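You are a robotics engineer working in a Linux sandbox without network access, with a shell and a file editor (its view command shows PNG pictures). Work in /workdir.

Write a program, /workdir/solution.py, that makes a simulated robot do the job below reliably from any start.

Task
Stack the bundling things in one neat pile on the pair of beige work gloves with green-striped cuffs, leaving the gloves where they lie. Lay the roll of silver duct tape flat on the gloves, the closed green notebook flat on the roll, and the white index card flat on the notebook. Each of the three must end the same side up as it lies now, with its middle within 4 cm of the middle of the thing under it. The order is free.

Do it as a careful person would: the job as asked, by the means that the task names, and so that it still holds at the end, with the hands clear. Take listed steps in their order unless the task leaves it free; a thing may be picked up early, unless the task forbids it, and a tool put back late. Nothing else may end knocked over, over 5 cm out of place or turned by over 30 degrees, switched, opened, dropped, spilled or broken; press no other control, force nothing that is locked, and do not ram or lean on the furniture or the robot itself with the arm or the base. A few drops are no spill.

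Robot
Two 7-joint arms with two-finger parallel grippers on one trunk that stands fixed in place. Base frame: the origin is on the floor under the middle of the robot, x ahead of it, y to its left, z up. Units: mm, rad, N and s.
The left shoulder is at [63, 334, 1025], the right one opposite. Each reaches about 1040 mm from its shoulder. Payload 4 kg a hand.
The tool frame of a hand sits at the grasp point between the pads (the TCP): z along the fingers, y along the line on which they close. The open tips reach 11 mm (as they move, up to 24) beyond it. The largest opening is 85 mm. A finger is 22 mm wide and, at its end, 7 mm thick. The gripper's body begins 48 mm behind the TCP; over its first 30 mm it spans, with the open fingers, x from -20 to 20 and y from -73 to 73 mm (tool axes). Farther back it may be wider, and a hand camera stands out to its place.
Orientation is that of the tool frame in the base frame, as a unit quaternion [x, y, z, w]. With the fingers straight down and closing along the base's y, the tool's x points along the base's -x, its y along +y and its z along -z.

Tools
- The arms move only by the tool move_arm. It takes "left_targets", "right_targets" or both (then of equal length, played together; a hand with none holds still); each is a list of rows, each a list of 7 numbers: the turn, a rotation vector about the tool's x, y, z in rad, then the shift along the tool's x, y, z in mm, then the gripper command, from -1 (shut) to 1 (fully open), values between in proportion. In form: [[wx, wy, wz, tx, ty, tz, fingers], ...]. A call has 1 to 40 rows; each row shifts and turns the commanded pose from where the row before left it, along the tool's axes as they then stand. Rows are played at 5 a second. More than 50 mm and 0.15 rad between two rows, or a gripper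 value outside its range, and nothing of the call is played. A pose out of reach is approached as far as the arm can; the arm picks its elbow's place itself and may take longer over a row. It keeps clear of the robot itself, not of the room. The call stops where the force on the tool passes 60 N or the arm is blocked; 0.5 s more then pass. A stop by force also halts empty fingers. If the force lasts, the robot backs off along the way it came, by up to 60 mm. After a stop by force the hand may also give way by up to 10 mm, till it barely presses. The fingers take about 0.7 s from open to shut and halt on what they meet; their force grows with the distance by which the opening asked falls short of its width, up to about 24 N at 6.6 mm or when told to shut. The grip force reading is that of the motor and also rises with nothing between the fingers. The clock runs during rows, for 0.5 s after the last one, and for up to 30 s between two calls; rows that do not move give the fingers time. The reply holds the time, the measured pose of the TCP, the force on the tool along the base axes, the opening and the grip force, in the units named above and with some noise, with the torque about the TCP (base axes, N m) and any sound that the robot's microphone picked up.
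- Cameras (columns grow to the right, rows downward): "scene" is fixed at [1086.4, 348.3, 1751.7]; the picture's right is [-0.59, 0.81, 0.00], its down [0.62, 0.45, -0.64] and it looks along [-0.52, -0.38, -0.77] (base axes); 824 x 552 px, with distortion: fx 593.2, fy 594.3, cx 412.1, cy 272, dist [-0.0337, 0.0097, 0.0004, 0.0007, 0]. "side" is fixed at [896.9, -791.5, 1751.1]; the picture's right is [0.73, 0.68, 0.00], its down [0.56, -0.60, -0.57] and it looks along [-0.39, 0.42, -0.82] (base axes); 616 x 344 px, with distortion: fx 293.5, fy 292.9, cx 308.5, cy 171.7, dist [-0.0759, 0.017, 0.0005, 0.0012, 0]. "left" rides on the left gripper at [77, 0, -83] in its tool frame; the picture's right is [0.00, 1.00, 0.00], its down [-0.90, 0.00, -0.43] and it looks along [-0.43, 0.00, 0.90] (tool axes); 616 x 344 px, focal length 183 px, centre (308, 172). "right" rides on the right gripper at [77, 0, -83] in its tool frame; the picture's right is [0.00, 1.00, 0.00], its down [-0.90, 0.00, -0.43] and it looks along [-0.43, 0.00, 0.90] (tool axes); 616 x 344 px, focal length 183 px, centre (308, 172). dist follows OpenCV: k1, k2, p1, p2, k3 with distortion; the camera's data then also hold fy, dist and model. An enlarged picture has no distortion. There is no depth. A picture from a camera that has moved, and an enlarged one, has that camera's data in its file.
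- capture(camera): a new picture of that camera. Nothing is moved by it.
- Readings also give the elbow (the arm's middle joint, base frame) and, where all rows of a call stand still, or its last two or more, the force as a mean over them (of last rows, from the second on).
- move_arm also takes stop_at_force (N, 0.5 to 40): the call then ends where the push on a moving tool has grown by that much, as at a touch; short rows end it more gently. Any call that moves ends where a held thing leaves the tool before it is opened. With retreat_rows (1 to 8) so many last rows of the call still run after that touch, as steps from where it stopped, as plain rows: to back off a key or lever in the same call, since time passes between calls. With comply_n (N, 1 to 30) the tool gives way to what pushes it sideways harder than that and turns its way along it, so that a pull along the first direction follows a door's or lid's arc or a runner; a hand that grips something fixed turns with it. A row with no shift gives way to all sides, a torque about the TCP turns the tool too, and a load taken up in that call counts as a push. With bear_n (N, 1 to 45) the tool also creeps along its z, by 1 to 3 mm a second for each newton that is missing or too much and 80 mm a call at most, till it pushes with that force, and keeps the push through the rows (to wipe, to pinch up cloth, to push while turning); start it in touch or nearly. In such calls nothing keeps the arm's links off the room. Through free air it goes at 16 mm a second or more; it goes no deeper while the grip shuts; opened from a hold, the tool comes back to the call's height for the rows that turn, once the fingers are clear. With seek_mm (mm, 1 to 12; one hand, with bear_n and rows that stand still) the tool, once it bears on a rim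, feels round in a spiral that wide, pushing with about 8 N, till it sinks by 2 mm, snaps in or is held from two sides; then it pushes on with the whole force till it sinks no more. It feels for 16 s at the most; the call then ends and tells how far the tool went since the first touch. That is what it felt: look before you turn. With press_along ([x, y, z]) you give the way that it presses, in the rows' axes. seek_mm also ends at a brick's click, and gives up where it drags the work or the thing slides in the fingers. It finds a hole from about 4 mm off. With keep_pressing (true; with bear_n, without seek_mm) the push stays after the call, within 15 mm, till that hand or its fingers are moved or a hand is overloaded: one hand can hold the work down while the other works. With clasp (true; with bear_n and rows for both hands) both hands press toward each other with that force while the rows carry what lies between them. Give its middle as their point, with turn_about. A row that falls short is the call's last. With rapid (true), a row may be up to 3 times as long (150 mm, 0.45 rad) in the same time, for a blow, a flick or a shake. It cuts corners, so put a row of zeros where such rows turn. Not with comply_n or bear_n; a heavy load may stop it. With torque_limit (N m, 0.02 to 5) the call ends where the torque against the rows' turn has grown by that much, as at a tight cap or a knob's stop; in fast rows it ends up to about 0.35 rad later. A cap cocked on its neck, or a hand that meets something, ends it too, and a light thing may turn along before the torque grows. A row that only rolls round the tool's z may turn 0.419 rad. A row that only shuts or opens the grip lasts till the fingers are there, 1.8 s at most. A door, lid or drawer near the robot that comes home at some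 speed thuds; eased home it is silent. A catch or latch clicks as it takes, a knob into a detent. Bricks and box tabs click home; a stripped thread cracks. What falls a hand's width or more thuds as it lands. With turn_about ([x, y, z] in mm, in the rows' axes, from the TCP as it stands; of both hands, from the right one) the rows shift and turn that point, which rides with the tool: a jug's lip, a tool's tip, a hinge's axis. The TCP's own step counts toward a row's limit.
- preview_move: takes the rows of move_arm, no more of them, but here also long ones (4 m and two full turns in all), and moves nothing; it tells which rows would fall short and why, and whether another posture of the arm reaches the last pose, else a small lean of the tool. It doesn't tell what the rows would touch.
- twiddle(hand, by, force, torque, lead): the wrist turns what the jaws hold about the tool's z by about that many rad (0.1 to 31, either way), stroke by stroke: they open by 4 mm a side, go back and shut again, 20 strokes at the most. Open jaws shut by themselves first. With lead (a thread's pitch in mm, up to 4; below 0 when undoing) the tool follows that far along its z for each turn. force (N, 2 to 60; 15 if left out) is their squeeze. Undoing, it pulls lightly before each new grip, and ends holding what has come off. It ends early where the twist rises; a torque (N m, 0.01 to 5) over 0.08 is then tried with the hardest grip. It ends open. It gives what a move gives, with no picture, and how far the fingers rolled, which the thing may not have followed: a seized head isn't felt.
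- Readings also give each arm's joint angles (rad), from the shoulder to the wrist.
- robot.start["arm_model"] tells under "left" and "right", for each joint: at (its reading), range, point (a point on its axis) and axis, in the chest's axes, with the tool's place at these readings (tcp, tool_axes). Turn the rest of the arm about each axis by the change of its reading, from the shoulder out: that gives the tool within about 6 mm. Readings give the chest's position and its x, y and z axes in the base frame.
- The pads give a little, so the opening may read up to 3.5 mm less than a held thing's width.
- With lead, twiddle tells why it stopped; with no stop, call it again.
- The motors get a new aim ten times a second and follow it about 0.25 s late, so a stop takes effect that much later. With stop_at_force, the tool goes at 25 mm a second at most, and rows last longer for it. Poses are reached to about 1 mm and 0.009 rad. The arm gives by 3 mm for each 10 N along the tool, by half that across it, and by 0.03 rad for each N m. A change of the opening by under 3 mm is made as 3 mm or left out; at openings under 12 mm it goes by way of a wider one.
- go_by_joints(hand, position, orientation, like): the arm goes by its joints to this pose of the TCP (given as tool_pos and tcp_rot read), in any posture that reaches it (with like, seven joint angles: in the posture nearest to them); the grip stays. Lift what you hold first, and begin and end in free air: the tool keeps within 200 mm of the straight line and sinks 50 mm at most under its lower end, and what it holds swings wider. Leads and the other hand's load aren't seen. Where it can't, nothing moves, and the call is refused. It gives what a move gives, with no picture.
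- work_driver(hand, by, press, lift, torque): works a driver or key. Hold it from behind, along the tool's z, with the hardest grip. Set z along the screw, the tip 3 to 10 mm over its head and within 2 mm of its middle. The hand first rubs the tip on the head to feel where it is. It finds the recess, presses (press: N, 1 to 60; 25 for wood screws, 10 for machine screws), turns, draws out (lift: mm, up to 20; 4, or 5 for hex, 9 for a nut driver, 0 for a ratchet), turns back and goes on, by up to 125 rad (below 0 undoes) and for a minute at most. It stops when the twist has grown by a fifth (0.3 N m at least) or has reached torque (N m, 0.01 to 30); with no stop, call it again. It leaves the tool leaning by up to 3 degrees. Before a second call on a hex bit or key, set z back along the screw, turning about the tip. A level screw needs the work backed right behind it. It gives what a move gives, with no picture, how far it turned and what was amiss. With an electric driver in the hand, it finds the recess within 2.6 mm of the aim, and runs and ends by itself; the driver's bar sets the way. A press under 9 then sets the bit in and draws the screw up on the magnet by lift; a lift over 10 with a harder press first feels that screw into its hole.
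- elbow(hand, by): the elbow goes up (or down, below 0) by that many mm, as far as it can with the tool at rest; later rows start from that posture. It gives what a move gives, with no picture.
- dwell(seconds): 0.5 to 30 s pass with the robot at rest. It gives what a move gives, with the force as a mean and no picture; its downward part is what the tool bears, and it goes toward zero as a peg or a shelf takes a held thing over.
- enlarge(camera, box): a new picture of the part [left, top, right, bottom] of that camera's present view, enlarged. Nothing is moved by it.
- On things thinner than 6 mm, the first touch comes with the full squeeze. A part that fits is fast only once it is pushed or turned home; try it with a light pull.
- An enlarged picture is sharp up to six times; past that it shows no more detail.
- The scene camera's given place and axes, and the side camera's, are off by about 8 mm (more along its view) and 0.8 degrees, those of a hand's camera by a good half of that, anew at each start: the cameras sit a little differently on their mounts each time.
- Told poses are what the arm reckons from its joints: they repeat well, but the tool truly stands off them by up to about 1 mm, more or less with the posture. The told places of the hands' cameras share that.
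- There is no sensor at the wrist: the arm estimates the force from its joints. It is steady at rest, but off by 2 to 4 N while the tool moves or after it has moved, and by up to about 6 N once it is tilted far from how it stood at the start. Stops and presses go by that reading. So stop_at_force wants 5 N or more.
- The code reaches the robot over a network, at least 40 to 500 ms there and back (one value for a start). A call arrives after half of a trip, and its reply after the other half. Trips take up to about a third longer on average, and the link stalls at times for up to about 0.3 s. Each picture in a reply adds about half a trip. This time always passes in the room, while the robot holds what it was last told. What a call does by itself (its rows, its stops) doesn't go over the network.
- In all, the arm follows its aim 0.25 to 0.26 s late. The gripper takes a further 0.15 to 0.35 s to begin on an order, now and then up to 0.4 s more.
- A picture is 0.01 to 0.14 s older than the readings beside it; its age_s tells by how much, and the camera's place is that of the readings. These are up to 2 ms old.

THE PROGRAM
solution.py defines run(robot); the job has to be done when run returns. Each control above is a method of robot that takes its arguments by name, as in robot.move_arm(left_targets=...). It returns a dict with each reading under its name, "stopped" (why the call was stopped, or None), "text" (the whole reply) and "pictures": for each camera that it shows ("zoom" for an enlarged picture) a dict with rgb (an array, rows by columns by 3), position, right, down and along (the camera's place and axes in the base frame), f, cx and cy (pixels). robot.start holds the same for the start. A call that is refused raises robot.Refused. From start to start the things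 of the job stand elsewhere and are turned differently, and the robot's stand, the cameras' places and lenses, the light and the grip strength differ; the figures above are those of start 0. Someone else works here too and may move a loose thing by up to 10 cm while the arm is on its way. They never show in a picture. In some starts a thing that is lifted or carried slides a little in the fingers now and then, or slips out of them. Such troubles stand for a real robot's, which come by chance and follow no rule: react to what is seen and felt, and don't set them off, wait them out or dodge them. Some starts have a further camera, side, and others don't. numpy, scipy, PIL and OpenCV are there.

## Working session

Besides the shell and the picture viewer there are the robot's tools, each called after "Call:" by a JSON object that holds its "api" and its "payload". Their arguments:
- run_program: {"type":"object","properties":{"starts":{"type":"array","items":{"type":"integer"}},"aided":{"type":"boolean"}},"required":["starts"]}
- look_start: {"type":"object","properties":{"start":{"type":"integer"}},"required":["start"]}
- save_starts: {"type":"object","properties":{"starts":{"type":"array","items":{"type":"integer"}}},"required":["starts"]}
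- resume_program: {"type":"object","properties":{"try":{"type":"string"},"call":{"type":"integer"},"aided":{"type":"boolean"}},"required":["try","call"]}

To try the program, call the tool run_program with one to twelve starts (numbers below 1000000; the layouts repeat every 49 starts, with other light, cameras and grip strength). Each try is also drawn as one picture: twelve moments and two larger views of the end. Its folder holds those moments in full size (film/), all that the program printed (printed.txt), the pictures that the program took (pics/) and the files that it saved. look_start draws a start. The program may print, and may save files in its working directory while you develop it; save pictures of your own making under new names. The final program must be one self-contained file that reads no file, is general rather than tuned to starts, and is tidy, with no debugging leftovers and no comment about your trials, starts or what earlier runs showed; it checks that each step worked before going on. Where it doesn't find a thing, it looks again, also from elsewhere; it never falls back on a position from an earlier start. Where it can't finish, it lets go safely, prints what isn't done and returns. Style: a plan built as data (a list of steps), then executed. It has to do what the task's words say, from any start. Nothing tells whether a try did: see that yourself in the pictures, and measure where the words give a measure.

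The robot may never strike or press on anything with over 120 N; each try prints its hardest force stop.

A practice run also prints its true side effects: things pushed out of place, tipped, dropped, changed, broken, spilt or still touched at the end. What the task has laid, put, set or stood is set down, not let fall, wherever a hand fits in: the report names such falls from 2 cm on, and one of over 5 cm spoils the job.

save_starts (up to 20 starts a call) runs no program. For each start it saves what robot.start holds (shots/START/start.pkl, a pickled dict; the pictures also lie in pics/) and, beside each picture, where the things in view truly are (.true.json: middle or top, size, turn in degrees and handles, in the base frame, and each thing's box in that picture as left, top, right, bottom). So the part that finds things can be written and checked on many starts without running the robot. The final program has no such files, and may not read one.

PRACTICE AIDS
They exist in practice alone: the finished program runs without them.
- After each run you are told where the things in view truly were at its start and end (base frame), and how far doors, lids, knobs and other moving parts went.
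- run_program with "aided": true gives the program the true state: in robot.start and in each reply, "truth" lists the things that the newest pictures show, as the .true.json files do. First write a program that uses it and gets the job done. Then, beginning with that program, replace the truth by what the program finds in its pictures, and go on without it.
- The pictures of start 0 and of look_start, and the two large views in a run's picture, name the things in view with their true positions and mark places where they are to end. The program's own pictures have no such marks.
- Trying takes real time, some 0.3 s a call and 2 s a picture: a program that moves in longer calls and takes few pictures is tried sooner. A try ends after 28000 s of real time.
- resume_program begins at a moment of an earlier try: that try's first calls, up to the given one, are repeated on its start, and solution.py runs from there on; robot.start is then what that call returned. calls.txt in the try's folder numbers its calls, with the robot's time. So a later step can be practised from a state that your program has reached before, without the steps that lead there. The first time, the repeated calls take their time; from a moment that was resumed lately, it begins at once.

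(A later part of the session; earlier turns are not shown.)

```bash
cd /workdir/dev; cat p1_base.py p2_things.py p3_see.py
```

```text
"""Pile the duct tape, the notebook and the index card on the work gloves.

The tape is carried by its wall. The notebook and the card cannot be pinched where they lie, so each is slid part
way over the bench's front edge and taken by its faces with a level hand.

Lengths are in mm and angles in rad. Places on the bench are complex numbers, x + iy in the base frame.
"""
from copy import copy
from dataclasses import dataclass
from functools import partial
from itertools import combinations, product
from typing import Callable, NamedTuple

import cv2
import numpy as np
from numpy.lib.stride_tricks import sliding_window_view
from scipy.optimize import least_squares
from scipy.spatial.transform import Rotation as Rot

BENCH = 720.0
PLANK = 198.5
GREY = np.array([0.93, 1.0, 1.02])
OPEN = 85.0
UP = np.array([0.0, 0.0, 1.0])
rad = np.radians


class Trouble(Exception):
    """A step did not go as it should."""


def unit(angle):
    return np.exp(1j * angle)


def wrap(angle, period=2 * np.pi):
    return (angle + period / 2) % period - period / 2


def flat(point):
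    return point[..., 0] + 1j * point[..., 1]


def at(place, z):
    return np.stack(np.broadcast_arrays(np.real(place), np.imag(place), z), axis=-1).astype(float)


def ramp(value, low, high):
    return np.clip((value - low) / (high - low), 0, 1)


def lattice(corner, opposite, step):
    return np.arange(corner.real, opposite.real, step)[:, None] + 1j * np.arange(corner.imag, opposite.imag, step)


def box(length, width):
    return np.array([1 + 1j, -1 + 1j, -1 - 1j, 1 - 1j]).real * length / 2 + 0.5j * width * np.array([1, 1, -1, -1])


def circle(radius, count=36):
    return radius * unit(np.arange(count) * 2 * np.pi / count)


def outline(corners, step=8):
    """Points along a closed polygon, and its direction at each."""
    points, directions = [], []
    for a, b in zip(corners, np.roll(corners, -1)):
        count = max(1, round(abs(b - a) / step))
        points.extend(a + (b - a) * (np.arange(count) + 0.5) / count)
        directions.extend([np.angle(b - a)] * count)
    return np.array(points), np.array(directions)


# ---------------------------------------------------------------- the things

class Cue(NamedTuple):
    """Points of a thing at which a picture should (or, with a weight below 0, should not) show a feature."""
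    feature: str
    points: np.ndarray
    weight: float
    directions: np.ndarray = None


def edge_cue(corners, weight):
    points, directions = outline(corners)
    return Cue("edge", points, weight, directions)


def rim_cue(feature, corners, weight):
    return Cue(feature, outline(corners, 14)[0], weight)


def area_cue(feature, corner, opposite, weight):
    return Cue(feature, lattice(corner, opposite, 14).ravel(), weight)


@dataclass(frozen=True, eq=False)
class Thing:
    """Its size, the turn after which it looks the same, and its looks from above, with x along its length."""
    name: str
    length: float
    width: float
    height: float
    period: float
    cues: tuple


class Pose(NamedTuple):
    """Where the middle of a thing's top is, how well a picture bore that out, and whether the thing leans."""
    place: complex
    yaw: float
    top: float
    fit: float = 1.0
    leans: bool = False


GLOVE_SHAPE = np.array([-124 - 82j, -49 - 66j, 94 - 68j, 114 - 10j, 109 + 56j, 54 + 58j, 41 + 80j, -19 + 60j,
                        -56 + 58j, -130 + 74j, -140 - 40j])
GLOVES = Thing("gloves", 270, 161, 26, 2 * np.pi, (
    area_cue("striped", -122 - 60j, -64 + 55j, 0.25), area_cue("tan", -46 - 42j, 96 + 52j, 0.25),
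    rim_cue("tan", GLOVE_SHAPE + 12 * unit(np.angle(GLOVE_SHAPE)), -0.15),
    rim_cue("striped", GLOVE_SHAPE + 16 * unit(np.angle(GLOVE_SHAPE)), -0.15), edge_cue(GLOVE_SHAPE, 0.2)))
TAPE = Thing("tape", 115, 115, 48, rad(5), (
    Cue("pale", circle(48), 0.25), Cue("pale", circle(32), -0.25), edge_cue(circle(57.5), 0.2),
    edge_cue(circle(38.5), 0.3)))
NOTEBOOK = Thing("notebook", 210, 148, 13, np.pi, (
    rim_cue("green", box(196, 134), 0.35), rim_cue("green", box(228, 166), -0.25), edge_cue(box(210, 148), 0.4)))
CARD = Thing("card", 127, 76, 2, np.pi, (
    area_cue("pale", -56 - 28j, 57 + 29j, 0.25), edge_cue(box(127, 76), 0.75)))


# ---------------------------------------------------------------- seeing

def blur(image, sigma):
    return cv2.GaussianBlur(image, (0, 0), sigma)


class View:
    """A picture with its camera. fix, a shift and a turn in the camera's axes, corrects the mount as told, and
    gains the colour cast; opening is that of the fingers in the picture, if it shows any."""

    def __init__(self, picture, fix=np.zeros(6), opening=None, gains=1.0):
        self.picture, self.opening, self.gains = picture, opening, gains
        told = np.column_stack([picture["right"], picture["down"], picture["along"]])
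        self.origin = picture["position"] + told @ fix[:3]
        self.axes = told @ Rot.from_rotvec(fix[3:]).as_matrix()
        self.focal = np.array([picture["f"], picture.get("fy", picture["f"])])
        self.centre = np.array([picture["cx"], picture["cy"]])

    def slopes(self, points):
        d = (points - self.origin) @ self.axes
        return d[..., :2] / np.maximum(d[..., 2:], 1.0)

    def cast(self, slopes, z):
        rays = slopes @ self.axes[:, :2].T + self.axes[:, 2]
        return self.origin + rays * (z - self.origin[2]) / rays[..., 2:]

    def turned(self, pivot, turn):
        """The same picture, as if the camera and all that it shows were turned about a point."""
        view, spin = copy(self), Rot.from_rotvec(turn).as_matrix()
        view.origin, view.axes = pivot + spin @ (self.origin - pivot), spin @ self.axes
        return view

    def grain(self, z):
        """About the width that a pixel covers at this height."""
        return max(self.origin[2] - z, 50) / self.focal[0]

    def sample(self, places, z, step):
        """The colours at a lattice of places, and which of them are in the picture and clear of the fingers."""
        slopes = self.slopes(at(places, z))
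        k1, k2 = self.picture.get("dist", (0, 0))[:2]
        r2 = np.minimum(np.sum(slopes ** 2, axis=-1, keepdims=True), 4.0)
        pixels = (self.centre + self.focal * slopes * (1 + k1 * r2 + k2 * r2 ** 2) - 0.5).astype(np.float32)
        rgb = blur((self.picture["rgb"] * self.gains).astype(np.float32), max(0.3, 0.4 * step / self.grain(z)))
        seen = np.all((pixels > 0.5) & (pixels < np.array(rgb.shape[1::-1]) - 1.5), axis=-1)
        if self.opening is not None:
            beside = np.maximum(np.abs(slopes[..., 0]) - 0.14 - self.opening / 220, 0)
            seen &= slopes[..., 1] < 0.08 + 0.6 * beside
        return cv2.remap(rgb, pixels, None, cv2.INTER_LINEAR, borderMode=cv2.BORDER_REPLICATE), seen


def features(view, places, z, step):
    """Maps from -1 to 1 of the colours that tell the things apart, and of edges as doubled directions."""
    colours, seen = view.sample(places, z, step)
    rgb = view.picture["rgb"]
    white = np.percentile(rgb[:len(rgb) // 2].mean(axis=2), 90) + 5
    red, green, blue = np.moveaxis(colours, -1, 0)
    light = colours.mean(axis=2) + 10
    greenness = np.minimum(green - red, green - blue) / light
    maps = {
        "green": ramp(greenness, 0.15, 0.3),
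        "striped": ramp(blur(greenness, 4 / step), 0.04, 0.11),
        "tan": ramp((green - blue) / white, 0.08, 0.14) * ramp(greenness, 0.1, 0.03),
        "pale": ramp(light / white, 0.5, 0.7) * ramp(np.ptp(colours, axis=2) / light, 0.3, 0.18),
    }
    maps = {name: ((2 * value - 1) * seen).astype(np.float32) for name, value in maps.items()}
    width = max(step, view.grain(z), 2.4) / step
    dx, dy = np.gradient(blur(colours, 0.75 * width), axis=(0, 1))
    slope = (dx + 1j * dy) * width
    reach = 2 * round(2 * width) + 1
    strongest = cv2.dilate(np.mean(np.abs(slope) ** 2, axis=2), np.ones((reach, reach)))
    maps["edge"] = (-np.mean(slope ** 2, axis=2) / (strongest + (0.009 * white) ** 2) * seen).astype(np.complex64)
    return maps, seen.astype(np.float32)


def match(view, thing, top, corner, opposite, step, yaws, in_sight=0.7, cover=None):
    """The pose, with its middle between two corners, that best explains the picture. The fit suffers where less
    than the share in_sight of the thing shows; cover is the pose of the tape, where that may hide a part."""
    margin = int(max(np.abs(cue.points).max() for cue in thing.cues) / step) + 2
    places = lattice(corner - margin * step * (1 + 1j), opposite + margin * step * (1 + 1j), step)
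    maps, seen = features(view, places, top, step)
    if cover:
        crossing = flat(view.cast(view.slopes(at(places, top)), cover.top))
        free = np.minimum(np.abs(crossing - cover.place), np.abs(places - cover.place)) > TAPE.width / 2 + 3
        maps, seen = {name: image * free for name, image in maps.items()}, seen * free
    inner = places[margin:-margin, margin:-margin]

    def mean_of(image, points, factors=1.0):
        cells = np.round(points / step + margin * (1 + 1j))
        values = sliding_window_view(image, inner.shape)[cells.real.astype(int), cells.imag.astype(int)]
        return np.tensordot(np.broadcast_to(factors, len(points)).astype(values.dtype), values, 1).real / len(points)

    best = Pose(corner, 0.0, top, -1.0)
    for yaw in yaws:
        score, shown = 0.0, 0.0
        for cue in thing.cues:
            points = cue.points * unit(yaw)
            share = mean_of(seen, points)
            if cue.feature == "edge":
                agreement = 1.8 * mean_of(maps["edge"], points, unit(-2 * (cue.directions + yaw))) - 0.5 * share
            else:
                agreement = mean_of(maps[cue.feature], points)
            score, shown = score + cue.weight * agreement, shown + abs(cue.weight) * share
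        fit = score / np.maximum(shown, in_sight)
        cell = np.unravel_index(np.argmax(fit), fit.shape)
        if fit[cell] > best.fit:
            best = Pose(inner[cell], yaw, top, fit[cell])
    return best


def search(view, thing, top, place, radius, yaws, **sight):
    """A coarse match round a place and then a fine one."""
    for step in (4.0, 2.0 if thing is GLOVES else 1.0):
        pose = match(view, thing, top, place - radius * (1 + 1j), place + radius * (1 + 1j), step, yaws, **sight)
        place, radius, yaws = pose.place, 7, pose.yaw + rad(np.arange(-4, 5))
    return pose


def search_leaning(view, thing, level):
    """The best pose, near the best level one, of a thing that leans with its low edge on the bench."""
    found = []
    for tilt, downhill in product(rad([11, 22, 33]), circle(1.0, 8)):
        extent = (box(thing.length, thing.width) * unit(level.yaw) / downhill).real.max()
        top = BENCH + thing.height + np.sin(tilt) * (thing.width / 2 if thing is TAPE else extent)
        middle = view.cast(view.slopes(at(level.place, level.top)), top)
        yaws = [0.0] if thing is TAPE else level.yaw + rad(np.arange(-12, 13, 6))
        found.append(search(view.turned(middle, at(-1j * tilt * downhill, 0)), thing, top, flat(middle), 24, yaws))
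    return max(found, key=lambda pose: pose.fit)._replace(leans=True)


def patch_matches(first, second, places, usable, reach):
    """Spots of the bench that two views show alike: the spot in each, and the directions that the match fixes."""
    step, size = abs(places[1, 0] - places[0, 0]), 24
    images, masks = [], []
    for view in (first, second):
        colours, seen = view.sample(places, BENCH, step)
        grey = np.log(colours.mean(axis=2) + 10)
        images.append(blur(grey, 0.8) - blur(grey, 3))
        masks.append(seen & usable)
    found = []
    for i, j in product(*(range(reach, extent - size - reach, size // 2) for extent in places.shape)):
        inner = np.s_[i:i + size, j:j + size]
        outer = np.s_[i - reach:i + size + reach, j - reach:j + size + reach]
        if not (masks[0][inner].all() and masks[1][outer].all()) or images[0][inner].std() < 0.008:
            continue
        score = cv2.matchTemplate(images[1][outer], images[0][inner], cv2.TM_CCOEFF_NORMED)
        u, v = np.unravel_index(np.argmax(score - 1e-3 * np.hypot(*np.indices(score.shape) - reach)), score.shape)
        if score[u, v] < 0.75 or min(u, v) == 0 or max(u, v) == 2 * reach:
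            continue
        s = score[u - 1:u + 2, v - 1:v + 2]
        slope = np.array([s[2, 1] - s[0, 1], s[1, 2] - s[1, 0]]) / 2
        mixed = (s[2, 2] + s[0, 0] - s[0, 2] - s[2, 0]) / 4
        curve = -np.array([[s[2, 1] + s[0, 1] - 2 * s[1, 1], mixed], [mixed, s[1, 2] + s[1, 0] - 2 * s[1, 1]]])
        sharpness, ways = np.linalg.eigh(curve)
        if sharpness[1] > 0.05:
            shift = np.array([u, v]) - reach + np.linalg.solve(curve + 0.02 * np.eye(2), slope)
            here = places[i + size // 2, j + size // 2]
            found.append((here, here + complex(*shift) * step, ways.T * (sharpness > 0.35 * sharpness[1])[:, None]))
    return found


def calibrate(pictures, places, usable):
    """The correction of a hand camera's mount that makes its pictures of the bare bench agree."""
    fix = np.zeros(6)
    spread = np.array([3.0, 3.0, 5.0, 0.006, 0.006, 0.006])
    for reach, softness in ((12, 2.0), (4, 0.6)):
        views = [View(picture, fix, OPEN) for picture in pictures]
        pairs = []
        for m, n in combinations(range(len(views)), 2):
            found = patch_matches(views[m], views[n], places, usable, reach)
            if found:
                here, there, ways = map(np.array, zip(*found))
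                pairs.append((m, n, views[m].slopes(at(here, BENCH)), views[n].slopes(at(there, BENCH)), ways))

        def misses(guess):
            tried = [View(picture, guess) for picture in pictures]
            gaps = [np.einsum("kij,kj->ki", ways, (tried[m].cast(a, BENCH) - tried[n].cast(b, BENCH))[:, :2]).ravel()
                    for m, n, a, b, ways in pairs]
            return np.concatenate(gaps + [softness * guess / spread])

        fix = least_squares(misses, fix, x_scale=spread, loss="cauchy", f_scale=softness).x
    return fix


def find_edge(views, places, usable=True):
    """The x of the bench's front edge. The edge itself can look like the floor behind it, so it is reckoned from
    the line where the brown plank meets the grey top."""
    step = abs(places[1, 0] - places[0, 0])
    rises = []
    for view in views:
        colours, seen = view.sample(places, BENCH, step)
        blueness = (colours[..., 2] - colours[..., 0]) / colours.mean()
        rises.append(np.where(seen & usable, np.gradient(blur(blueness, 2.5 / step), step, axis=0), np.nan))
    rise = np.array([np.nanpercentile(row, 70) if np.isfinite(row).sum() > 40 else 0.0 for row in np.hstack(rises)])
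    if rise.max() < 0.004:
        raise Trouble("the bench's edge is not in sight")
    line = np.abs(np.arange(len(rise)) - np.argmax(rise)) * step < 5
    return np.average(places[line, 0].real, weights=np.maximum(rise[line], 0) ** 2) - PLANK


def colour_gains(picture, edge):
    """What takes a camera's colour cast out, judged by the grey top behind the plank."""
    colours, seen = View(picture).sample(lattice(complex(edge + 240, -500), complex(edge + 400, 500), 8), BENCH, 8)
    return GREY / np.median((colours[seen] + 1) / (colours[seen][:, 1:2] + 1), axis=0)
```

```bash
cd /workdir/dev; cat p4_move.py p6_plan.py
```

```text
# ---------------------------------------------------------------- moving

DOWN_POSTURE = np.array([0.0, 0.5, 0.0, 1.4, 0.0, 1.2, 0.0])
LEVEL_POSTURE = np.array([-1.0, 1.4, 0.0, 1.7, 1.8, -1.5, 1.6])
CAMERA = np.array([77.0, 0.0, -83.0])
TIP = 24.0
FINGER = 22.0
HAND = 309.5
REACH = 712.0


def hand_axes(heading, tilt, roll=0.0):
    """Tool axes for fingers that lean by tilt from straight down toward heading; at roll 0 the camera is on top."""
    z = at(np.sin(tilt) * unit(heading), -np.cos(tilt))
    x = at(np.cos(tilt) * unit(heading), np.sin(tilt))
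    return np.column_stack([x, np.cross(z, x), z]) @ Rot.from_rotvec([0, 0, roll]).as_matrix()


def camera_pose(place, z, heading, tilt):
    """The tool pose that brings the hand's camera to this point."""
    axes = hand_axes(heading, tilt)
    return at(place, z) - axes @ CAMERA, axes


class Chain:
    """An arm's kinematics."""

    def __init__(self, model, chest):
        self.rest = np.array(model["at"])
        self.low, self.high = np.array(model["range"]).T
        self.pivots, self.hinges = np.array(model["point"]) + chest, np.array(model["axis"])
        self.tcp, self.tool = np.array(model["tcp"]) + chest, np.array(model["tool_axes"]).T

    def forward(self, joints):
        turn, shift, pivots, hinges = np.eye(3), np.zeros(3), [], []
        spins = Rot.from_rotvec(self.hinges * (joints - self.rest)[:, None]).as_matrix()
        for pivot, hinge, spin in zip(self.pivots, self.hinges, spins):
            pivots.append(turn @ pivot + shift)
            hinges.append(turn @ hinge)
            turn, shift = turn @ spin, shift + turn @ (pivot - spin @ pivot)
        return turn @ self.tcp + shift, turn @ self.tool, np.array(pivots), np.array(hinges)

    def solve(self, point, axes, joints):
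        """Joint angles for a tool pose, found from the given ones; None if there are none."""
        for _ in range(80):
            tcp, tool, pivots, hinges = self.forward(joints)
            miss = np.r_[(point - tcp) / 300, Rot.from_matrix(axes @ tool.T).as_rotvec()]
            jacobian = np.vstack([np.cross(hinges, tcp - pivots).T / 300, hinges.T])
            step = jacobian.T @ np.linalg.solve(jacobian @ jacobian.T + 1e-3 * np.eye(6), miss)
            step -= 0.5 * joints[2] * (np.eye(7) - np.linalg.pinv(jacobian) @ jacobian)[2]
            joints = np.clip(joints + step * 0.4 / max(np.abs(step).max(), 0.4), self.low + 0.08, self.high - 0.08)
            if np.abs(step).max() < 1e-3:
                break
        return joints if np.linalg.norm(miss) < 4e-3 else None


class Arm:
    """An arm with its hand and camera. The hand either points down or is level, each in a posture of its own."""

    def __init__(self, robot, readings, side):
        self.robot, self.readings, self.side = robot, readings, side
        self.sign = 1 if side == "left" else -1
        self.chain = Chain(readings["arm_model"][side], np.array(readings["chest position"]))
        self.shoulder = self.chain.pivots[1]
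        self.home = camera_pose(430 + 500j * self.sign, 1150, 0, rad(20))
        self.level_home = at(400 + 560j * self.sign, 920), self.level_axes(-self.sign * rad(40))
        self.fix, self.gains = np.zeros(6), 1.0
        self.asked = OPEN
        self.level = False

    @property
    def point(self):
        return np.array(self.readings[f"{self.side}_tool_pos"], float)

    @property
    def axes(self):
        return Rot.from_quat(self.readings[f"{self.side}_tcp_rot"]).as_matrix()

    @property
    def opening(self):
        return self.readings[f"{self.side}_opening"]

    def level_axes(self, heading):
        return hand_axes(heading, np.pi / 2, self.sign * np.pi / 2)

    def bearing(self, place):
        return np.angle(place - flat(self.shoulder))

    def lean(self, place, z):
        """The least tilt at which the hand, pointing down and away from the shoulder, reaches a point."""
        tilts = rad(np.arange(0, 71))
        out = np.abs(place - flat(self.shoulder))[..., None] - HAND * np.sin(tilts)
        within = np.hypot(out, z + HAND * np.cos(tilts) - self.shoulder[2]) < REACH
        return np.where(within, tilts, np.pi / 2).min(axis=-1)

    def call(self, control, **arguments):
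        try:
            reply = control(**arguments)
        except self.robot.Refused as refusal:
            raise Trouble(f"the {self.side} arm refused: {refusal}") from None
        self.readings.update(reply)
        return reply

    def play(self, rows, **options):
        """Plays rows with the opening last asked for; returns why they were stopped, or None."""
        rows = [[float(value) for value in (*row, 2 * self.asked / OPEN - 1)] for row in rows]
        for first in range(0, len(rows), 40):
            targets = {f"{self.side}_targets": rows[first:first + 40]}
            stopped = self.call(self.robot.move_arm, **targets, **options)["stopped"]
            if stopped:
                return stopped
        return None

    def follow(self, poses, step, **options):
        """Goes in straight lines through tool poses; returns why it was stopped, or None."""
        rows, point, axes = [], self.point, self.axes
        for goal, goal_axes in poses:
            twist = Rot.from_matrix(axes.T @ goal_axes).as_rotvec()
            count = int(max(np.linalg.norm(goal - point) / step, np.linalg.norm(twist) * 300 / max(step, 20))) + 1
            for k in range(count):
                midway = axes @ Rot.from_rotvec(twist * k / count).as_matrix()
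                rows.append(np.r_[twist, midway.T @ (goal - point)] / count)
            point, axes = goal, goal_axes
        return self.play(rows, **options)

    def move(self, point, axes=None, step=40.0, opening=None):
        self.asked = self.asked if opening is None else opening
        pose = point, self.axes if axes is None else axes
        # A hand that comes off what it pressed on ends short by the arm's give, and open fingers can then read
        # as a lost hold. Both are made good by going on.
        for _ in range(3):
            stopped = self.follow([pose], step)
            if not stopped and np.linalg.norm(self.point - point) < 10:
                return
            if stopped and not (self.asked > 0 and "left the tool" in stopped):
                break
        raise Trouble(f"the {self.side} hand did not get there: {stopped or 'out of reach'}")

    def feel(self, point, step=5.0, force=6.0):
        """Moves gently toward a point; tells whether it met something on the way."""
        return bool(self.follow([(point, self.axes)], step, stop_at_force=force))

    def rub(self, poses, step):
        """Goes through poses while it presses down, so that what lies under the fingers comes along."""
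        self.follow(poses, step, bear_n=11, press_along=(-UP @ self.axes).tolist())

    def fingers(self, opening):
        self.asked = opening
        self.play(np.zeros((4, 6)))

    def swing(self, level):
        """Goes by its joints to the home of one of the two postures."""
        point, axes = self.level_home if level else self.home
        posture = LEVEL_POSTURE if level else DOWN_POSTURE
        joints = self.chain.solve(point, axes, posture)
        self.call(self.robot.go_by_joints, hand=self.side, position=point.tolist(),
                  orientation=Rot.from_matrix(axes).as_quat().tolist(),
                  like=(posture if joints is None else joints).tolist())
        if np.linalg.norm(self.point - point) > 10:
            raise Trouble(f"the {self.side} arm did not change its posture")
        self.level = level

    def picture(self):
        return self.call(self.robot.capture, camera=self.side)["pictures"][self.side]

    def view(self, picture=None):
        return View(picture or self.picture(), self.fix, self.opening, self.gains)


# ---------------------------------------------------------------- the plan

class Step(NamedTuple):
    """An action that raises Trouble unless it worked, when it can be left out, and where to go on after trouble."""
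    name: str
    action: Callable
    unless: Callable = bool
    again_from: str = None


def build_plan(job):
    plan = [
        Step("look over the bench", job.survey),
        Step("make out the edge and the things", job.take_stock, again_from="look over the bench"),
        Step("find the gloves", partial(job.find, GLOVES)),
        Step("get the card ready at the edge", partial(job.slide_to_edge, CARD)),
        Step("lay the tape on the gloves", job.lay_tape),
    ]
    for thing, redo_below in ((NOTEBOOK, "lay the tape on the gloves"), (CARD, "find the notebook")):
        first, below, lying = f"find the {thing.name}", BELOW[thing].name, partial(job.on_pile, thing)
        plan += [
            Step(first, partial(job.find, thing)),
            Step(f"slide the {thing.name} over the edge", partial(job.slide_to_edge, thing), lying, first),
            Step(f"look at the {below}", partial(job.watch_pile, thing), lying, redo_below),
            Step(f"pick up the {thing.name}", partial(job.pick_up, thing), lying, first),
            Step(f"lay the {thing.name} on the {below}", partial(job.lay, thing), lying, first),
            Step(f"centre the {thing.name}", partial(job.centre, thing), again_from=first),
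        ]
    return plan + [Step("bring the hands clear", job.recover)]


def execute(plan, job, spare_tries=8):
    names = [step.name for step in plan]
    index = 0
    while index < len(plan):
        step = plan[index]
        try:
            if not step.unless():
                step.action()
            index += 1
        except Trouble as trouble:
            print(f"Trouble in '{step.name}': {trouble}")
            try:
                job.recover()
            except Trouble as further:
                print(f"Trouble in letting go: {further}")
            if spare_tries == 0:
                print("Not done: " + "; ".join(names[index:]))
                return
            spare_tries -= 1
            index = names.index(step.again_from or step.name)
    print("Done: the tape, the notebook and the card lie on the gloves.")


def run(robot):
    job = Job(robot)
    execute(build_plan(job), job)
```

```bash
cd /workdir/dev; cat p5_job.py
```

```text
# ---------------------------------------------------------------- the job

SURVEY = ((520 + 350j, 1230, 0, 28), (660 + 260j, 1100, -70, 8), (700 + 440j, 1050, 0, 8), (660 + 380j, 1100, 70, 8))
BELOW = {TAPE: GLOVES, NOTEBOOK: TAPE, CARD: NOTEBOOK}
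PILE_TOP = {GLOVES: BENCH + 26, TAPE: BENCH + 74, NOTEBOOK: BENCH + 87, CARD: BENCH + 89}
SURE_FIT = {GLOVES: 0.5, TAPE: 0.6, NOTEBOOK: 0.42, CARD: 0.62}
CLEAR = BENCH + 160
PILE_DEPTH = 315.0
WALL = 48.0
SAFE_TILT = rad(32)


@dataclass(frozen=True)
class Handling:
    """How a flat thing is slid to the edge, pinched there and laid."""
    side: str  # the hand that does it
    spread: float  # the opening of the fingers that press on it
    berths: tuple  # the stretch of the edge where the level hand has room
    lane: float  # how far behind the edge it is turned
    inset: float  # how far behind the edge its middle ends
    yaw: float  # the way its length points there
    skew: float  # the angle from the level hand's heading to its length
    bite: float  # how far the fingers reach over it
    held: float  # the least opening that shows it in the fingers
    margin: float  # the room between the lower finger and what it is laid on
    sink: float  # how far the hand may go on below the height at which it should touch


HANDLING = {
    NOTEBOOK: Handling("right", OPEN, (-640, -370), lane=75, inset=41, yaw=rad(38), skew=0.0, bite=32, held=7.0,
                       margin=6, sink=10),
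    CARD: Handling("left", 36, (320, 510), lane=55, inset=23, yaw=rad(-23), skew=rad(20), bite=17, held=0.8,
                   margin=12, sink=-3),
}


def gap(points, thing, pose):
    """How far points lie outside a thing's outline."""
    if thing is TAPE:
        return np.abs(points - pose.place) - thing.width / 2
    local = (points - pose.place) * unit(-pose.yaw)
    dx, dy = np.abs(local.real) - thing.length / 2, np.abs(local.imag) - thing.width / 2
    return np.hypot(np.maximum(dx, 0), np.maximum(dy, 0)) + np.minimum(np.maximum(dx, dy), 0)


class Job:
    """What is known of the bench, and the actions of the plan."""

    def __init__(self, robot):
        self.robot = robot
        readings = dict(robot.start)
        self.arms = {side: Arm(robot, readings, side) for side in ("left", "right")}
        self.pictures = {}
        self.edges = {}
        self.poses = {}
        self.load = None
        self.way_back = []

    # Getting about

    @property
    def edge(self):
        return float(np.mean(list(self.edges.values())))

    def other(self, arm):
        return next(each for each in self.arms.values() if each is not arm)

    def nearest(self, place):
        return min(self.arms.values(), key=lambda arm: abs(place - flat(arm.shoulder)))

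    def rise(self, arm):
        """Up to a height that clears the pile, and out from under the flaps of the cartons at the back."""
        x, y, z = arm.point
        if z < CLEAR - 5:
            arm.move(np.array([min(x, self.edge + 270), y, CLEAR]), step=25)

    def descend(self, arm, point, axes, opening):
        """Down to a point over a thing, coming from the front where the cartons are near."""
        if point[0] > self.edge + 280 and arm.point[2] > CLEAR:
            arm.move(np.array([self.edge + 250, point[1], point[2] + 50]), axes, opening=opening)
        arm.move(point, axes, step=30, opening=opening)

    def park(self, arm):
        if np.linalg.norm(arm.point - arm.home[0]) < 10:
            return
        if arm.level:
            arm.follow([(at(flat(arm.point), arm.level_home[0][2]), arm.axes)], 30)
            arm.move(*arm.level_home)
            arm.swing(level=False)
        else:
            self.rise(arm)
            arm.move(*arm.home, opening=OPEN)

    def look_at(self, arm, place, top):
        """Brings a hand's camera over a place and takes a picture."""
        if not self.other(arm).level:
            self.park(self.other(arm))
        if arm.level:
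            self.park(arm)
        self.rise(arm)
        heading = np.clip(arm.bearing(place), -0.6, 0.6)
        back = max(10, abs(place - flat(arm.shoulder)) - 700, place.real - self.edge - 260)
        pose = camera_pose(place - back * unit(heading), top + 380, heading, np.arctan2(back, 380) + rad(6))
        arm.move(*pose, opening=OPEN)
        return arm.view()

    # Finding

    def survey_pose(self, arm, place, z, heading, tilt):
        return camera_pose(complex(place.real, arm.sign * place.imag), z, arm.sign * rad(heading), rad(tilt))

    def anywhere(self, view, thing):
        """The best match on the whole bench."""
        top = BENCH + thing.height
        yaws = np.arange(0, thing.period, rad(10 if thing is GLOVES else 6))
        return match(view, thing, top, complex(self.edge, -830), complex(self.edge + 480, 680), 4.0, yaws)

    def near(self, view, thing, place, radius, tops, yaws, in_sight):
        """The best match near a place, at the likeliest of some heights."""
        cover = self.poses[TAPE] if thing is GLOVES else None
        found = [search(view, thing, top, place, radius, yaws, in_sight=in_sight, cover=cover) for top in tops]
        return max(found, key=lambda pose: pose.fit)

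    def note(self, thing, pose):
        """Takes a match for the thing's pose if it is a sure one, and tells whether it is."""
        if pose.fit > SURE_FIT[thing]:
            self.poses[thing] = pose
        return pose.fit > SURE_FIT[thing]

    def survey(self):
        """Takes pictures of the bench with both hands from a few lookouts."""
        for arm in self.arms.values():
            arm.swing(level=False)
        for arm in self.arms.values():
            arm.fingers(OPEN)
            self.pictures[arm] = [arm.picture()]
            for lookout in SURVEY:
                arm.move(*self.survey_pose(arm, *lookout))
                self.pictures[arm].append(arm.picture())
            arm.move(*arm.home)

    def take_stock(self):
        """Finds the edge and the things in those pictures, and corrects each hand camera by them."""
        for arm, pictures in self.pictures.items():
            self.edges[arm] = find_edge([arm.view(pictures[1])], lattice(450 - 700j, 950 + 550j, 2.0))
            arm.gains = colour_gains(pictures[1], self.edges[arm])
        overviews = [arm.view(picture) for arm, pictures in self.pictures.items() for picture in pictures[:2]]
        for thing in (GLOVES, TAPE, NOTEBOOK, CARD):
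            self.poses[thing] = max((self.anywhere(view, thing) for view in overviews), key=lambda pose: pose.fit)
        for arm, pictures in self.pictures.items():
            middle = 300 * arm.sign
            places = lattice(complex(self.edge - 20, middle - 450), complex(self.edge + 420, middle + 450), 2.0)
            bare = np.all([gap(places, thing, self.poses[thing]) > 20 + thing.height
                           for thing in (GLOVES, TAPE, NOTEBOOK)], axis=0)
            arm.fix = calibrate(pictures, places, bare)
            bare &= gap(places, CARD, self.poses[CARD]) > 10
            self.edges[arm] = find_edge([arm.view(picture) for picture in pictures], places, bare)
        if np.ptp(list(self.edges.values())) > 8:
            raise Trouble("the two hands disagree on where the edge is")

    def guesses(self, thing):
        """Where a thing may be: where it was last, then wherever the fixed cameras and the lookouts suggest."""
        yield self.poses[thing]
        for camera in ("scene", "side"):
            if camera in self.robot.start["pictures"]:
                picture = self.robot.capture(camera=camera)["pictures"][camera]
                yield self.anywhere(View(picture, gains=colour_gains(picture, self.edge)), thing)
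        for arm in self.arms.values():
            for each in self.arms.values():
                self.park(each)
            yield self.anywhere(arm.view(), thing)
            arm.move(*self.survey_pose(arm, *SURVEY[0]))
            yield self.anywhere(arm.view(), thing)

    def find(self, thing, arm=None):
        """Looks at a thing from close by, seeking it if need be, and notes its pose."""
        for guess in self.guesses(thing):
            view = self.look_at(arm or self.nearest(guess.place), guess.place, guess.top)
            pose = self.near(view, thing, guess.place, 150, self.heights(thing), np.arange(0, thing.period, rad(5)), 0.75)
            if thing in BELOW and pose.fit < 0.9 and gap(pose.place, GLOVES, self.poses[GLOVES]) < thing.length / 2:
                leaning = search_leaning(view, thing, pose)
                pose = leaning if leaning.fit > pose.fit + 0.1 else pose
            if self.note(thing, pose):
                return pose
        raise Trouble(f"the {thing.name} cannot be found")

    def heights(self, thing):
        """Where a thing's top may be: on the bench, on the gloves or in its place in the pile."""
        if thing is GLOVES:
            return [BENCH + 18]
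        return sorted({BENCH + thing.height, PILE_TOP[GLOVES] + thing.height, PILE_TOP[thing]})

    def still_there(self, arm, thing, radius=12):
        """Checks from where the hand is that a thing lies as noted, and notes it more closely."""
        noted = self.poses[thing]
        yaws = [0.0] if thing is TAPE else noted.yaw + rad(np.arange(-30, 31, 5))
        return self.note(thing, self.near(arm.view(), thing, noted.place, radius, [noted.top], yaws, 0.35))

    def offset(self, thing):
        return abs(self.poses[thing].place - self.poses[BELOW[thing]].place)

    def on_pile(self, thing):
        pose, below = self.poses[thing], BELOW[thing]
        return not pose.leans and pose.top > PILE_TOP[thing] - 10 and gap(pose.place, below, self.poses[below]) < 10

    def spot_for(self, thing):
        """Where a thing's middle is to go: over the one under it, a little nearer if the cartons are close."""
        place = self.poses[BELOW[thing]].place
        return place if thing is CARD else place - np.clip(place.real - self.edge - PILE_DEPTH, 0, 10)

    # Holding

    def take_hold(self, arm, thing, least):
        arm.fingers(0)
        if arm.opening < least:
            raise Trouble(f"the fingers missed the {thing.name}")
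        self.load, self.way_back = (arm, thing, least), [(arm.point, arm.axes)]

    def carry(self, point, axes=None, step=15.0):
        """Moves with the held thing, keeping track of its pose."""
        arm, thing, least = self.load
        pose, before, axes_before = self.poses[thing], arm.point, arm.axes
        try:
            arm.move(point, axes, step)
        finally:
            turn = np.angle(flat((arm.axes @ axes_before.T)[:, 0]))
            place = flat(arm.point) + (pose.place - flat(before)) * unit(turn)
            self.poses[thing] = Pose(place, pose.yaw + turn, pose.top + arm.point[2] - before[2])
        if arm.opening < least:
            raise Trouble(f"the {thing.name} slipped out of the fingers")
        self.way_back.append((arm.point, arm.axes))

    def release(self, opening):
        arm, self.load = self.load[0], None
        arm.fingers(opening)
        arm.move(arm.point - 60 * arm.axes[:, 2], step=12)

    def recover(self):
        """Sets what is still held back where it was taken from, lets go and parks both arms."""
        if self.load:
            arm, thing, least = self.load
            if arm.opening >= least:
                arm.follow(self.way_back[:0:-1], 15)
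                arm.feel(self.way_back[0][0])
            self.release(48)
        for arm in self.arms.values():
            if arm.level and arm.point[2] < PILE_TOP[CARD] + 15:
                arm.fingers(40)
                arm.move(arm.point - 50 * arm.axes[:, 2], step=12)
            self.park(arm)

    # The tape

    def tape_tilt(self, arm, place, goal):
        return np.maximum(arm.lean(place, BENCH + 35), arm.lean(goal, PILE_TOP[TAPE]))

    def relay(self, arm, goal):
        """A free place to slide the tape to, from which one hand can take it to the goal with little tilt."""
        start = self.poses[TAPE].place
        places = lattice(complex(self.edge + 90, start.imag - 200), complex(start.real + 1, start.imag + 400), 20)
        places = places.ravel()
        paths = start + np.linspace(0.2, 1, 15) * (places[:, None] - start)
        room = np.min([gap(paths, thing, self.poses[thing]) for thing in self.poses if thing is not TAPE], axis=(0, 2))
        onward = np.min([self.tape_tilt(each, places, goal) for each in self.arms.values()], axis=0)
        cost = (np.abs(places - start) + 20 * np.maximum(TAPE.width / 2 + 15 - room, 0)
                + 2000 * np.maximum(np.maximum(onward, arm.lean(places, BENCH + 35)) - SAFE_TILT + rad(5), 0))
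        return places[np.argmin(cost)]

    def grip_tape(self, arm, tilt):
        """Takes the tape by the side of its wall that has more room; returns that side, or None if it has moved."""
        tape = self.poses[TAPE]
        heading = arm.bearing(tape.place)

        def room(side):
            finger = tape.place + 80j * side * unit(heading)
            gaps = [gap(finger, thing, self.poses[thing]) for thing in (GLOVES, NOTEBOOK)]
            return min(gaps + [25]) - 0.01 * abs(finger.imag)

        side = max((1, -1), key=room)
        axes = hand_axes(heading, tilt)
        wall = WALL * 1j * side * unit(heading)
        self.descend(arm, at(tape.place + wall, tape.top - 13) - 65 * axes[:, 2], axes, 48)
        if not (tape.leans or self.still_there(arm, TAPE)):
            return None
        grip = at(self.poses[TAPE].place + wall, tape.top - 13)
        arm.move(grip - 55 * axes[:, 2], axes)
        if arm.feel(grip, force=9) and arm.point[2] > tape.top - 5:
            arm.move(arm.point - 40 * axes[:, 2])
            return None
        self.take_hold(arm, TAPE, 12)
        return side

    def lay_tape(self):
        for _ in range(6):
            self.find(TAPE)
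            self.find(GLOVES)
            tape = self.poses[TAPE]
            if self.on_pile(TAPE) and self.offset(TAPE) < 24:
                return
            goal = self.spot_for(TAPE)
            arm = min(self.arms.values(), key=lambda each: self.tape_tilt(each, tape.place, goal))
            direct = self.tape_tilt(arm, tape.place, goal) <= SAFE_TILT or tape.top > BENCH + TAPE.height
            if not direct:
                arm = self.nearest(tape.place)
                goal = self.relay(arm, goal)
            tilt = float(self.tape_tilt(arm, tape.place, goal))
            tape = self.find(TAPE, arm)
            side = self.grip_tape(arm, tilt)
            if side is None:
                continue
            grip = arm.point
            heading = arm.bearing(goal)
            over = goal + WALL * 1j * side * unit(heading)
            landing = grip[2] - tape.top + (PILE_TOP[TAPE] if direct else BENCH + TAPE.height)
            height = landing + (14 if direct else 3) + (20 if tape.leans else 0)
            self.carry(at(flat(grip), height), step=10)
            self.carry(at(over, height), hand_axes(heading, tilt))
            arm.feel(at(over, landing - 12), step=2)
            self.release(45)
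        raise Trouble("the tape does not come to lie on the middle of the gloves")

    # The notebook and the card

    def stroke(self, arm, thing, path, turn=0.0):
        """Presses on a thing's middle and slides it along a path, turning it on the way."""
        pose = self.poses[thing]
        tilt = float(arm.lean(np.r_[pose.place, path], pose.top + 25).max())
        if pose.place.real > self.edge + 280:
            tilt = max(tilt, rad(24))
        heading = arm.bearing(pose.place) if tilt else -turn / 2
        self.descend(arm, at(pose.place, pose.top + 48), hand_axes(heading, tilt), HANDLING[thing].spread)
        on_it = arm.feel(at(pose.place, pose.top - 5)) and self.still_there(arm, thing)
        if on_it:
            shares = np.arange(1, len(path) + 1) / len(path)
            slip = pose.place - self.poses[thing].place
            poses = [(at(place + slip, arm.point[2]), hand_axes(heading + share * turn, tilt))
                     for place, share in zip(path, shares)]
            arm.rub(poses, 12)
            self.poses[thing] = Pose(flat(arm.point) - slip, pose.yaw + 0.8 * turn, pose.top)
        arm.move(at(flat(arm.point), pose.top + 60), step=20)
        if not (on_it and self.still_there(arm, thing, 35)):
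            self.find(thing, arm)

    def push_off(self, arm, thing):
        """Pushes a thing that leans on the pile down onto the bench by its raised edge: on a slope, fingers
        that press on its face only slide."""
        pose, gloves, below = self.poses[thing], self.poses[GLOVES], BELOW[thing]
        around = pose.place + outline(box(thing.length + 36, thing.width + 36))[0] * unit(pose.yaw)
        crowded = np.maximum(24 - gap(around, below, self.poses[below]), 0)
        start = around[np.argmin(gap(around, GLOVES, gloves) + np.abs(around - gloves.place) + 10 * crowded)]
        path = start + unit(np.angle(pose.place - start)) * np.arange(10, 120, 10)
        path = np.clip(path.real, self.edge + 110, self.edge + PILE_DEPTH) + 1j * path.imag
        axes = hand_axes(np.angle(self.poses[below].place - start), float(arm.lean(start, pose.top)) + rad(10))
        tip = TIP * axes[:, 2]
        self.descend(arm, at(start, PILE_TOP[thing] + 20) - tip, axes, 12)
        arm.feel(at(start, BENCH + 5) - tip, step=3)
        z = arm.point[2] + tip[2] + 6
        heights = np.r_[z, np.where(gap(path, GLOVES, gloves) < 12, z, BENCH + 5)]
        arm.follow([(point - tip, axes) for point in at(np.r_[start, path], heights)], 6, stop_at_force=12)
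        self.poses[thing] = pose._replace(place=pose.place + (path[-1] - start) / 2)
        self.find(thing, arm)

    def turning_spot(self, thing):
        """A place near the edge where a thing can be turned without meeting the gloves."""
        handling = HANDLING[thing]
        spots = self.edge + handling.lane + 1j * np.arange(*handling.berths, 10)
        room = gap(spots + 18, GLOVES, self.poses[GLOVES]) - np.hypot(thing.length, thing.width) / 2 - 18
        return spots[np.argmin(np.abs(spots - self.poses[thing].place) + 30 * np.maximum(25 - room, 0))]

    def toward(self, thing, spot):
        """The end of the next straight stroke on a way to a spot that keeps clear of the gloves."""
        pose = self.poses[thing]
        low, high = sorted((pose.place.imag, spot.imag))
        depth = max(pose.place.real, self.edge + 300)
        vias = np.r_[spot, lattice(complex(spot.real, low - 60), complex(depth, high + 60), 30).ravel()][:, None]
        shares = np.linspace(0.1, 1, 10)
        paths = np.hstack([pose.place + shares * (vias - pose.place), vias + shares * (spot - vias)])
        body = outline(box(thing.length, thing.width), 25)[0] * unit(pose.yaw)
        room = gap(paths[..., None] + body, GLOVES, self.poses[GLOVES]).min(axis=2)
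        legs = np.abs(vias - pose.place)[:, 0], np.abs(spot - vias)[:, 0]
        cost = legs[0] + 1.05 * legs[1] + 5 * np.maximum(15 - room, 0).sum(axis=1) + 1000 * (legs[0] < 30)
        step = vias[np.argmin(cost), 0] - pose.place
        return pose.place + step * min(1, 140 / abs(step))

    def slide_to_edge(self, thing):
        """Brings a thing to overhang the edge, with its length along the way that the level hand comes."""
        handling = HANDLING[thing]
        arm = self.arms[handling.side]
        self.find(thing, arm)
        for _ in range(16):
            pose, spot = self.poses[thing], self.turning_spot(thing)
            turn = wrap(handling.yaw - pose.yaw, np.pi)
            short = pose.place.real - self.edges[arm] - handling.inset
            if pose.top > BENCH + thing.height:
                self.push_off(arm, thing)
            elif abs(pose.place.imag - spot.imag) > 35 or pose.place.real > spot.real + 45:
                self.stroke(arm, thing, [self.toward(thing, spot)])
            elif abs(turn) < rad(7) and abs(short) < 3.5:
                return
            elif abs(turn) < rad(7):
                self.stroke(arm, thing, [pose.place - short])
            elif pose.place.real < spot.real - 12:
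                self.stroke(arm, thing, [spot])
            else:
                # A pressed thing turns with the fingers only while it slides, so it is led round in small circles.
                turn = np.clip(turn, -rad(50), rad(50))
                loops = 1 if abs(turn) < rad(28) else 2
                shares = np.arange(1, 12 * loops + 1) / (12 * loops)
                path = pose.place + shares * (spot - pose.place) + 18 * (1 - unit(2 * np.pi * loops * shares))
                self.stroke(arm, thing, path, 1.1 * turn)
        raise Trouble(f"the {thing.name} does not come to the edge")

    def pick_up(self, thing):
        """Pinches the overhanging end by its faces and lifts the thing in over the bench."""
        handling = HANDLING[thing]
        arm, pose = self.arms[handling.side], self.poses[thing]
        heading = wrap(pose.yaw, np.pi) - handling.skew
        ahead, axes, z = unit(heading), arm.level_axes(heading), BENCH + thing.height / 2
        to_end = thing.length / 2 / np.cos(handling.skew)
        to_edge = (pose.place.real - self.edges[arm] + 4 + FINGER / 2 * abs(ahead.imag)) / ahead.real
        grip = pose.place - (max(to_end - handling.bite, to_edge) + TIP) * ahead
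        ready = pose.place - (to_end + 18 + TIP) * ahead
        self.park(arm)
        arm.swing(level=True)
        arm.move(at(ready, BENCH + 130), axes, opening=thing.height + 32)
        arm.move(at(ready, z), axes, step=25)
        arm.move(at(ready + 6 * ahead, z), axes)
        if arm.feel(at(grip, z)):
            arm.move(arm.point - 4 * axes[:, 2])
        self.take_hold(arm, thing, handling.held)
        self.carry(at(grip, z + 16), step=6)
        self.carry(at(grip + 60 * ahead, BENCH + 96), step=10)

    def bring_over(self, thing, yaw, height, step):
        """Carries the held thing to a height over its place in the pile, or as near to that place as leaves
        the lower finger beside what it is to lie on."""
        arm, pose, below = self.load[0], self.poses[thing], BELOW[thing]
        turn = wrap(yaw - pose.yaw, np.pi)
        heading = np.angle(flat(arm.axes[:, 2])) + turn
        places = self.spot_for(thing) - (pose.place - flat(arm.point)) * unit(turn) - np.arange(120) * unit(yaw)
        corners = places[:, None] + (TIP + np.array([0.5j, -0.5j]) * FINGER) * unit(heading)
        clear = gap(corners, below, self.poses[below]).min(axis=1) > HANDLING[thing].margin
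        z = self.poses[below].top + height + thing.height / 2
        if z > arm.point[2] + 2:
            self.carry(at(flat(arm.point), z), step=10)
        self.carry(at(places[np.argmax(clear)], z), arm.level_axes(heading), step)

    def lay(self, thing):
        """Lays the held thing on the pile; the other hand's camera shows how it sits in the fingers."""
        arm = self.load[0]
        yaw = rad(50)
        if thing is CARD:
            yaw = np.clip(wrap(self.poses[NOTEBOOK].yaw - rad(50), np.pi) - rad(40), rad(-55), rad(-25))
        self.bring_over(thing, yaw, 20, step=15)
        self.still_there(self.other(arm), thing, 45)
        self.bring_over(thing, yaw, 10, step=5)
        arm.feel(arm.point - (10 + HANDLING[thing].sink) * UP, step=1.5, force=5)
        self.release(thing.height + 26)

    def watch_pile(self, thing):
        """Looks again at what a thing is to lie on, with the camera that will watch it being laid."""
        below = BELOW[thing]
        self.find(below, self.other(self.arms[HANDLING[thing].side]))
        if not self.on_pile(below) or self.offset(below) > 30:
            raise Trouble(f"the {below.name} no longer lies in its place")

    def centre(self, thing):
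        """Checks that a thing lies on the pile, and slides it to the middle."""
        self.park(self.arms[HANDLING[thing].side])
        for _ in range(4):
            arm = self.nearest(self.poses[BELOW[thing]].place)
            if thing is CARD:
                self.find(NOTEBOOK, arm)
            self.find(thing, arm)
            if not self.on_pile(thing):
                raise Trouble(f"the {thing.name} does not lie on the {BELOW[thing].name}")
            if self.offset(thing) < (14 if thing is CARD else 22):
                return
            self.stroke(arm, thing, [self.poses[BELOW[thing]].place])
        raise Trouble(f"the {thing.name} does not come to the middle")
```

```bash
cd /workdir/dev; cat p9_dev.py p10_drop.py p11_card.py; cat lg.sh; ls /workdir; ls /workdir/runs 2>/dev/null | tail -12
```

```text
# ---- development logging
import sys, traceback
np.set_printoptions(precision=1, suppress=True, linewidth=200)
_log = open("log.txt", "w")
_T = {}
def _say(*a):
    print(*a, file=_log, flush=True)
def _who():
    return "<".join(f.name for f in traceback.extract_stack()[::-1] if f.name not in ("_who", "_call", "play", "follow", "execute", "run", "<module>", "_near", "_note", "<listcomp>", "<lambda>", "_run_code", "_run_module_as_main", "main"))[:48]
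_NAMES = {"gloves": "work gloves", "tape": "duct tape", "notebook": "notebook", "card": "bundle card"}
_old_call = Arm.call
_n = [0]
def _call(self, control, **a):
    r = _old_call(self, control, **a)
    _n[0] += 1
    for t in r.get("truth") or []:
        _T[t["name"]] = t
    if "camera" not in a:
        g = lambda k: np.array(r[f"{self.side}_{k}"])
        _say(f"#{_n[0]} {r['clock']:.0f}s {self.side[0]} {_who()} p={self.point} z={100*self.axes[:,2]} F={g('ft_force')} o={self.opening} elb={g('elbow')[2]:.0f} q={g('joint angles')} {'STOP ' + r['stopped'][:90] if r['stopped'] else ''}")
    return r
Arm.call = _call
_old_near = Job.near
import pickle
_pk = open("near.pkl", "wb")
_last = {}
def _near(self, *a):
    _last["a"] = a
    return _old_near(self, *a)
_old_note = Job.note
def _note(self, thing, p):
    view, thing, place, radius, tops, yaws, in_sight = _last["a"]; keep = SURE_FIT[thing]
    _old_note(self, thing, p)
    t = _T.get(_NAMES[thing.name]); s = ""
    if t:
        c = complex(*t["centre"][:2]); y = rad(t["yaw"])
        if thing is NOTEBOOK: c += 3.5 * unit(y); y += np.pi / 2
        s = f"e=({(p.place-c).real:.0f},{(p.place-c).imag:.0f},{np.degrees(wrap(p.yaw-y, thing.period)):.0f}) z={t['foot_top_z'][0]:.0f}-{t['foot_top_z'][1]:.0f} t={t['tilt']}"
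    _say(f"SEE#{_n[0]} {thing.name} {_who()[:22]} ({p.place.real:.0f},{p.place.imag:.0f}) {np.degrees(wrap(p.yaw, thing.period)):.0f}d top={p.top:.0f} fit={p.fit:.2f}", s, "LEAN" if p.leans else "", "" if p.fit > keep else "REJECT")
    pickle.dump(dict(n=_n[0], view={**view.__dict__, "picture": {**view.picture, "rgb": cv2.imencode(".png", view.picture["rgb"])[1]}}, thing=thing.name, place=place, radius=radius, tops=tops, yaws=yaws, in_sight=in_sight, truth=dict(_T), poses={k.name: tuple(v) for k, v in self.poses.items()}, got=tuple(p)), _pk); _pk.flush()
    return p.fit > keep
Job.near = _near
Job.note = _note
_old_survey = Job.take_stock
def _survey(self):
    _old_survey(self)
    _say("EDGES", list(self.edges.values()), [a.fix * [1, 1, 1, 57, 57, 57] for a in self.arms.values()], {t.name: (np.round(p.place), round(float(p.fit), 2)) for t, p in self.poses.items()})
Job.take_stock = _survey
_old_recover = Job.recover
def _recover(self):
    _say("RECOVER", sys.exc_info()[1])
    _old_recover(self)
Job.recover = _recover
import os
_rng = np.random.default_rng(int.from_bytes(os.urandom(4), "little"))
_drops = {TAPE: float(_rng.uniform(70, 130)), NOTEBOOK: float(_rng.uniform(75, 170)), CARD: float(_rng.uniform(95, 160))}
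_old_carry = Job.carry
def _carry(self, point, axes=None, step=15.0):
    arm, thing, least = self.load
    far = abs(flat(point) - flat(arm.point))
    if thing in _drops and far > 70:
        shares = np.linspace(0, 1, 50)
        goal = arm.axes if axes is None else axes
        off = self.poses[thing].place - flat(arm.point)
        turn = np.angle(flat((goal @ arm.axes.T)[:, 0]))
        d = np.abs(flat(arm.point) + shares * flat(point - arm.point) + off * unit(turn * shares) - self.poses[GLOVES].place)
        if d.min() < _drops[thing]:
            share = shares[np.argmax(d < _drops.pop(thing))]
            mid = arm.axes @ Rot.from_rotvec(share * Rot.from_matrix(arm.axes.T @ goal).as_rotvec()).as_matrix()
            _old_carry(self, arm.point + share * (point - arm.point), mid, step)
            print("TEST DROP", thing.name, "from gloves", round(abs(self.poses[thing].place - self.poses[GLOVES].place)))
            arm.fingers(45 if thing is TAPE else 60)
            arm.follow([(arm.point - 60 * arm.axes[:, 2], arm.axes)], 45)
            arm.fingers(0)
            raise Trouble("test drop")
    _old_carry(self, point, axes, step)
Job.carry = _carry
import os
_rng = np.random.default_rng(int.from_bytes(os.urandom(4), "little"))
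_drops = {CARD: 115}
_x = {TAPE: float(_rng.uniform(70, 130)), NOTEBOOK: float(_rng.uniform(75, 170)), CARD: float(_rng.uniform(95, 160))}
_old_carry = Job.carry
def _carry(self, point, axes=None, step=15.0):
    arm, thing, least = self.load
    far = abs(flat(point) - flat(arm.point))
    if thing in _drops and far > 70:
        shares = np.linspace(0, 1, 50)
        goal = arm.axes if axes is None else axes
        off = self.poses[thing].place - flat(arm.point)
        turn = np.angle(flat((goal @ arm.axes.T)[:, 0]))
        d = np.abs(flat(arm.point) + shares * flat(point - arm.point) + off * unit(turn * shares) - self.poses[GLOVES].place)
        if d.min() < _drops[thing]:
            share = shares[np.argmax(d < _drops.pop(thing))]
            mid = arm.axes @ Rot.from_rotvec(share * Rot.from_matrix(arm.axes.T @ goal).as_rotvec()).as_matrix()
            _old_carry(self, arm.point + share * (point - arm.point), mid, step)
            print("TEST DROP", thing.name, "from gloves", round(abs(self.poses[thing].place - self.poses[GLOVES].place)))
            arm.fingers(45 if thing is TAPE else 60)
            arm.follow([(arm.point - 60 * arm.axes[:, 2], arm.axes)], 45)
            arm.fingers(0)
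            raise Trouble("test drop")
    _old_carry(self, point, axes, step)
Job.carry = _carry

_old_ex = execute
def execute(plan, job):
    _old_ex(plan, job, 1)
# usage: lg.sh run [pattern]
grep -E "${2:-^SEE|RECOVER|EDGES|STOP}" /workdir/runs/$1*/log.txt | grep -vE "feel<stroke.*STOP stopped in row .*force" | cut -c1-${3:-170}
__pycache__
dev
pics
runs
shots
solution.py
start0
016_start35
017_start23
017_start24
017_start36
017_start38
017_start39
018_start23
018_start24
018_start39
019_start23
019_start24
019_start39
```

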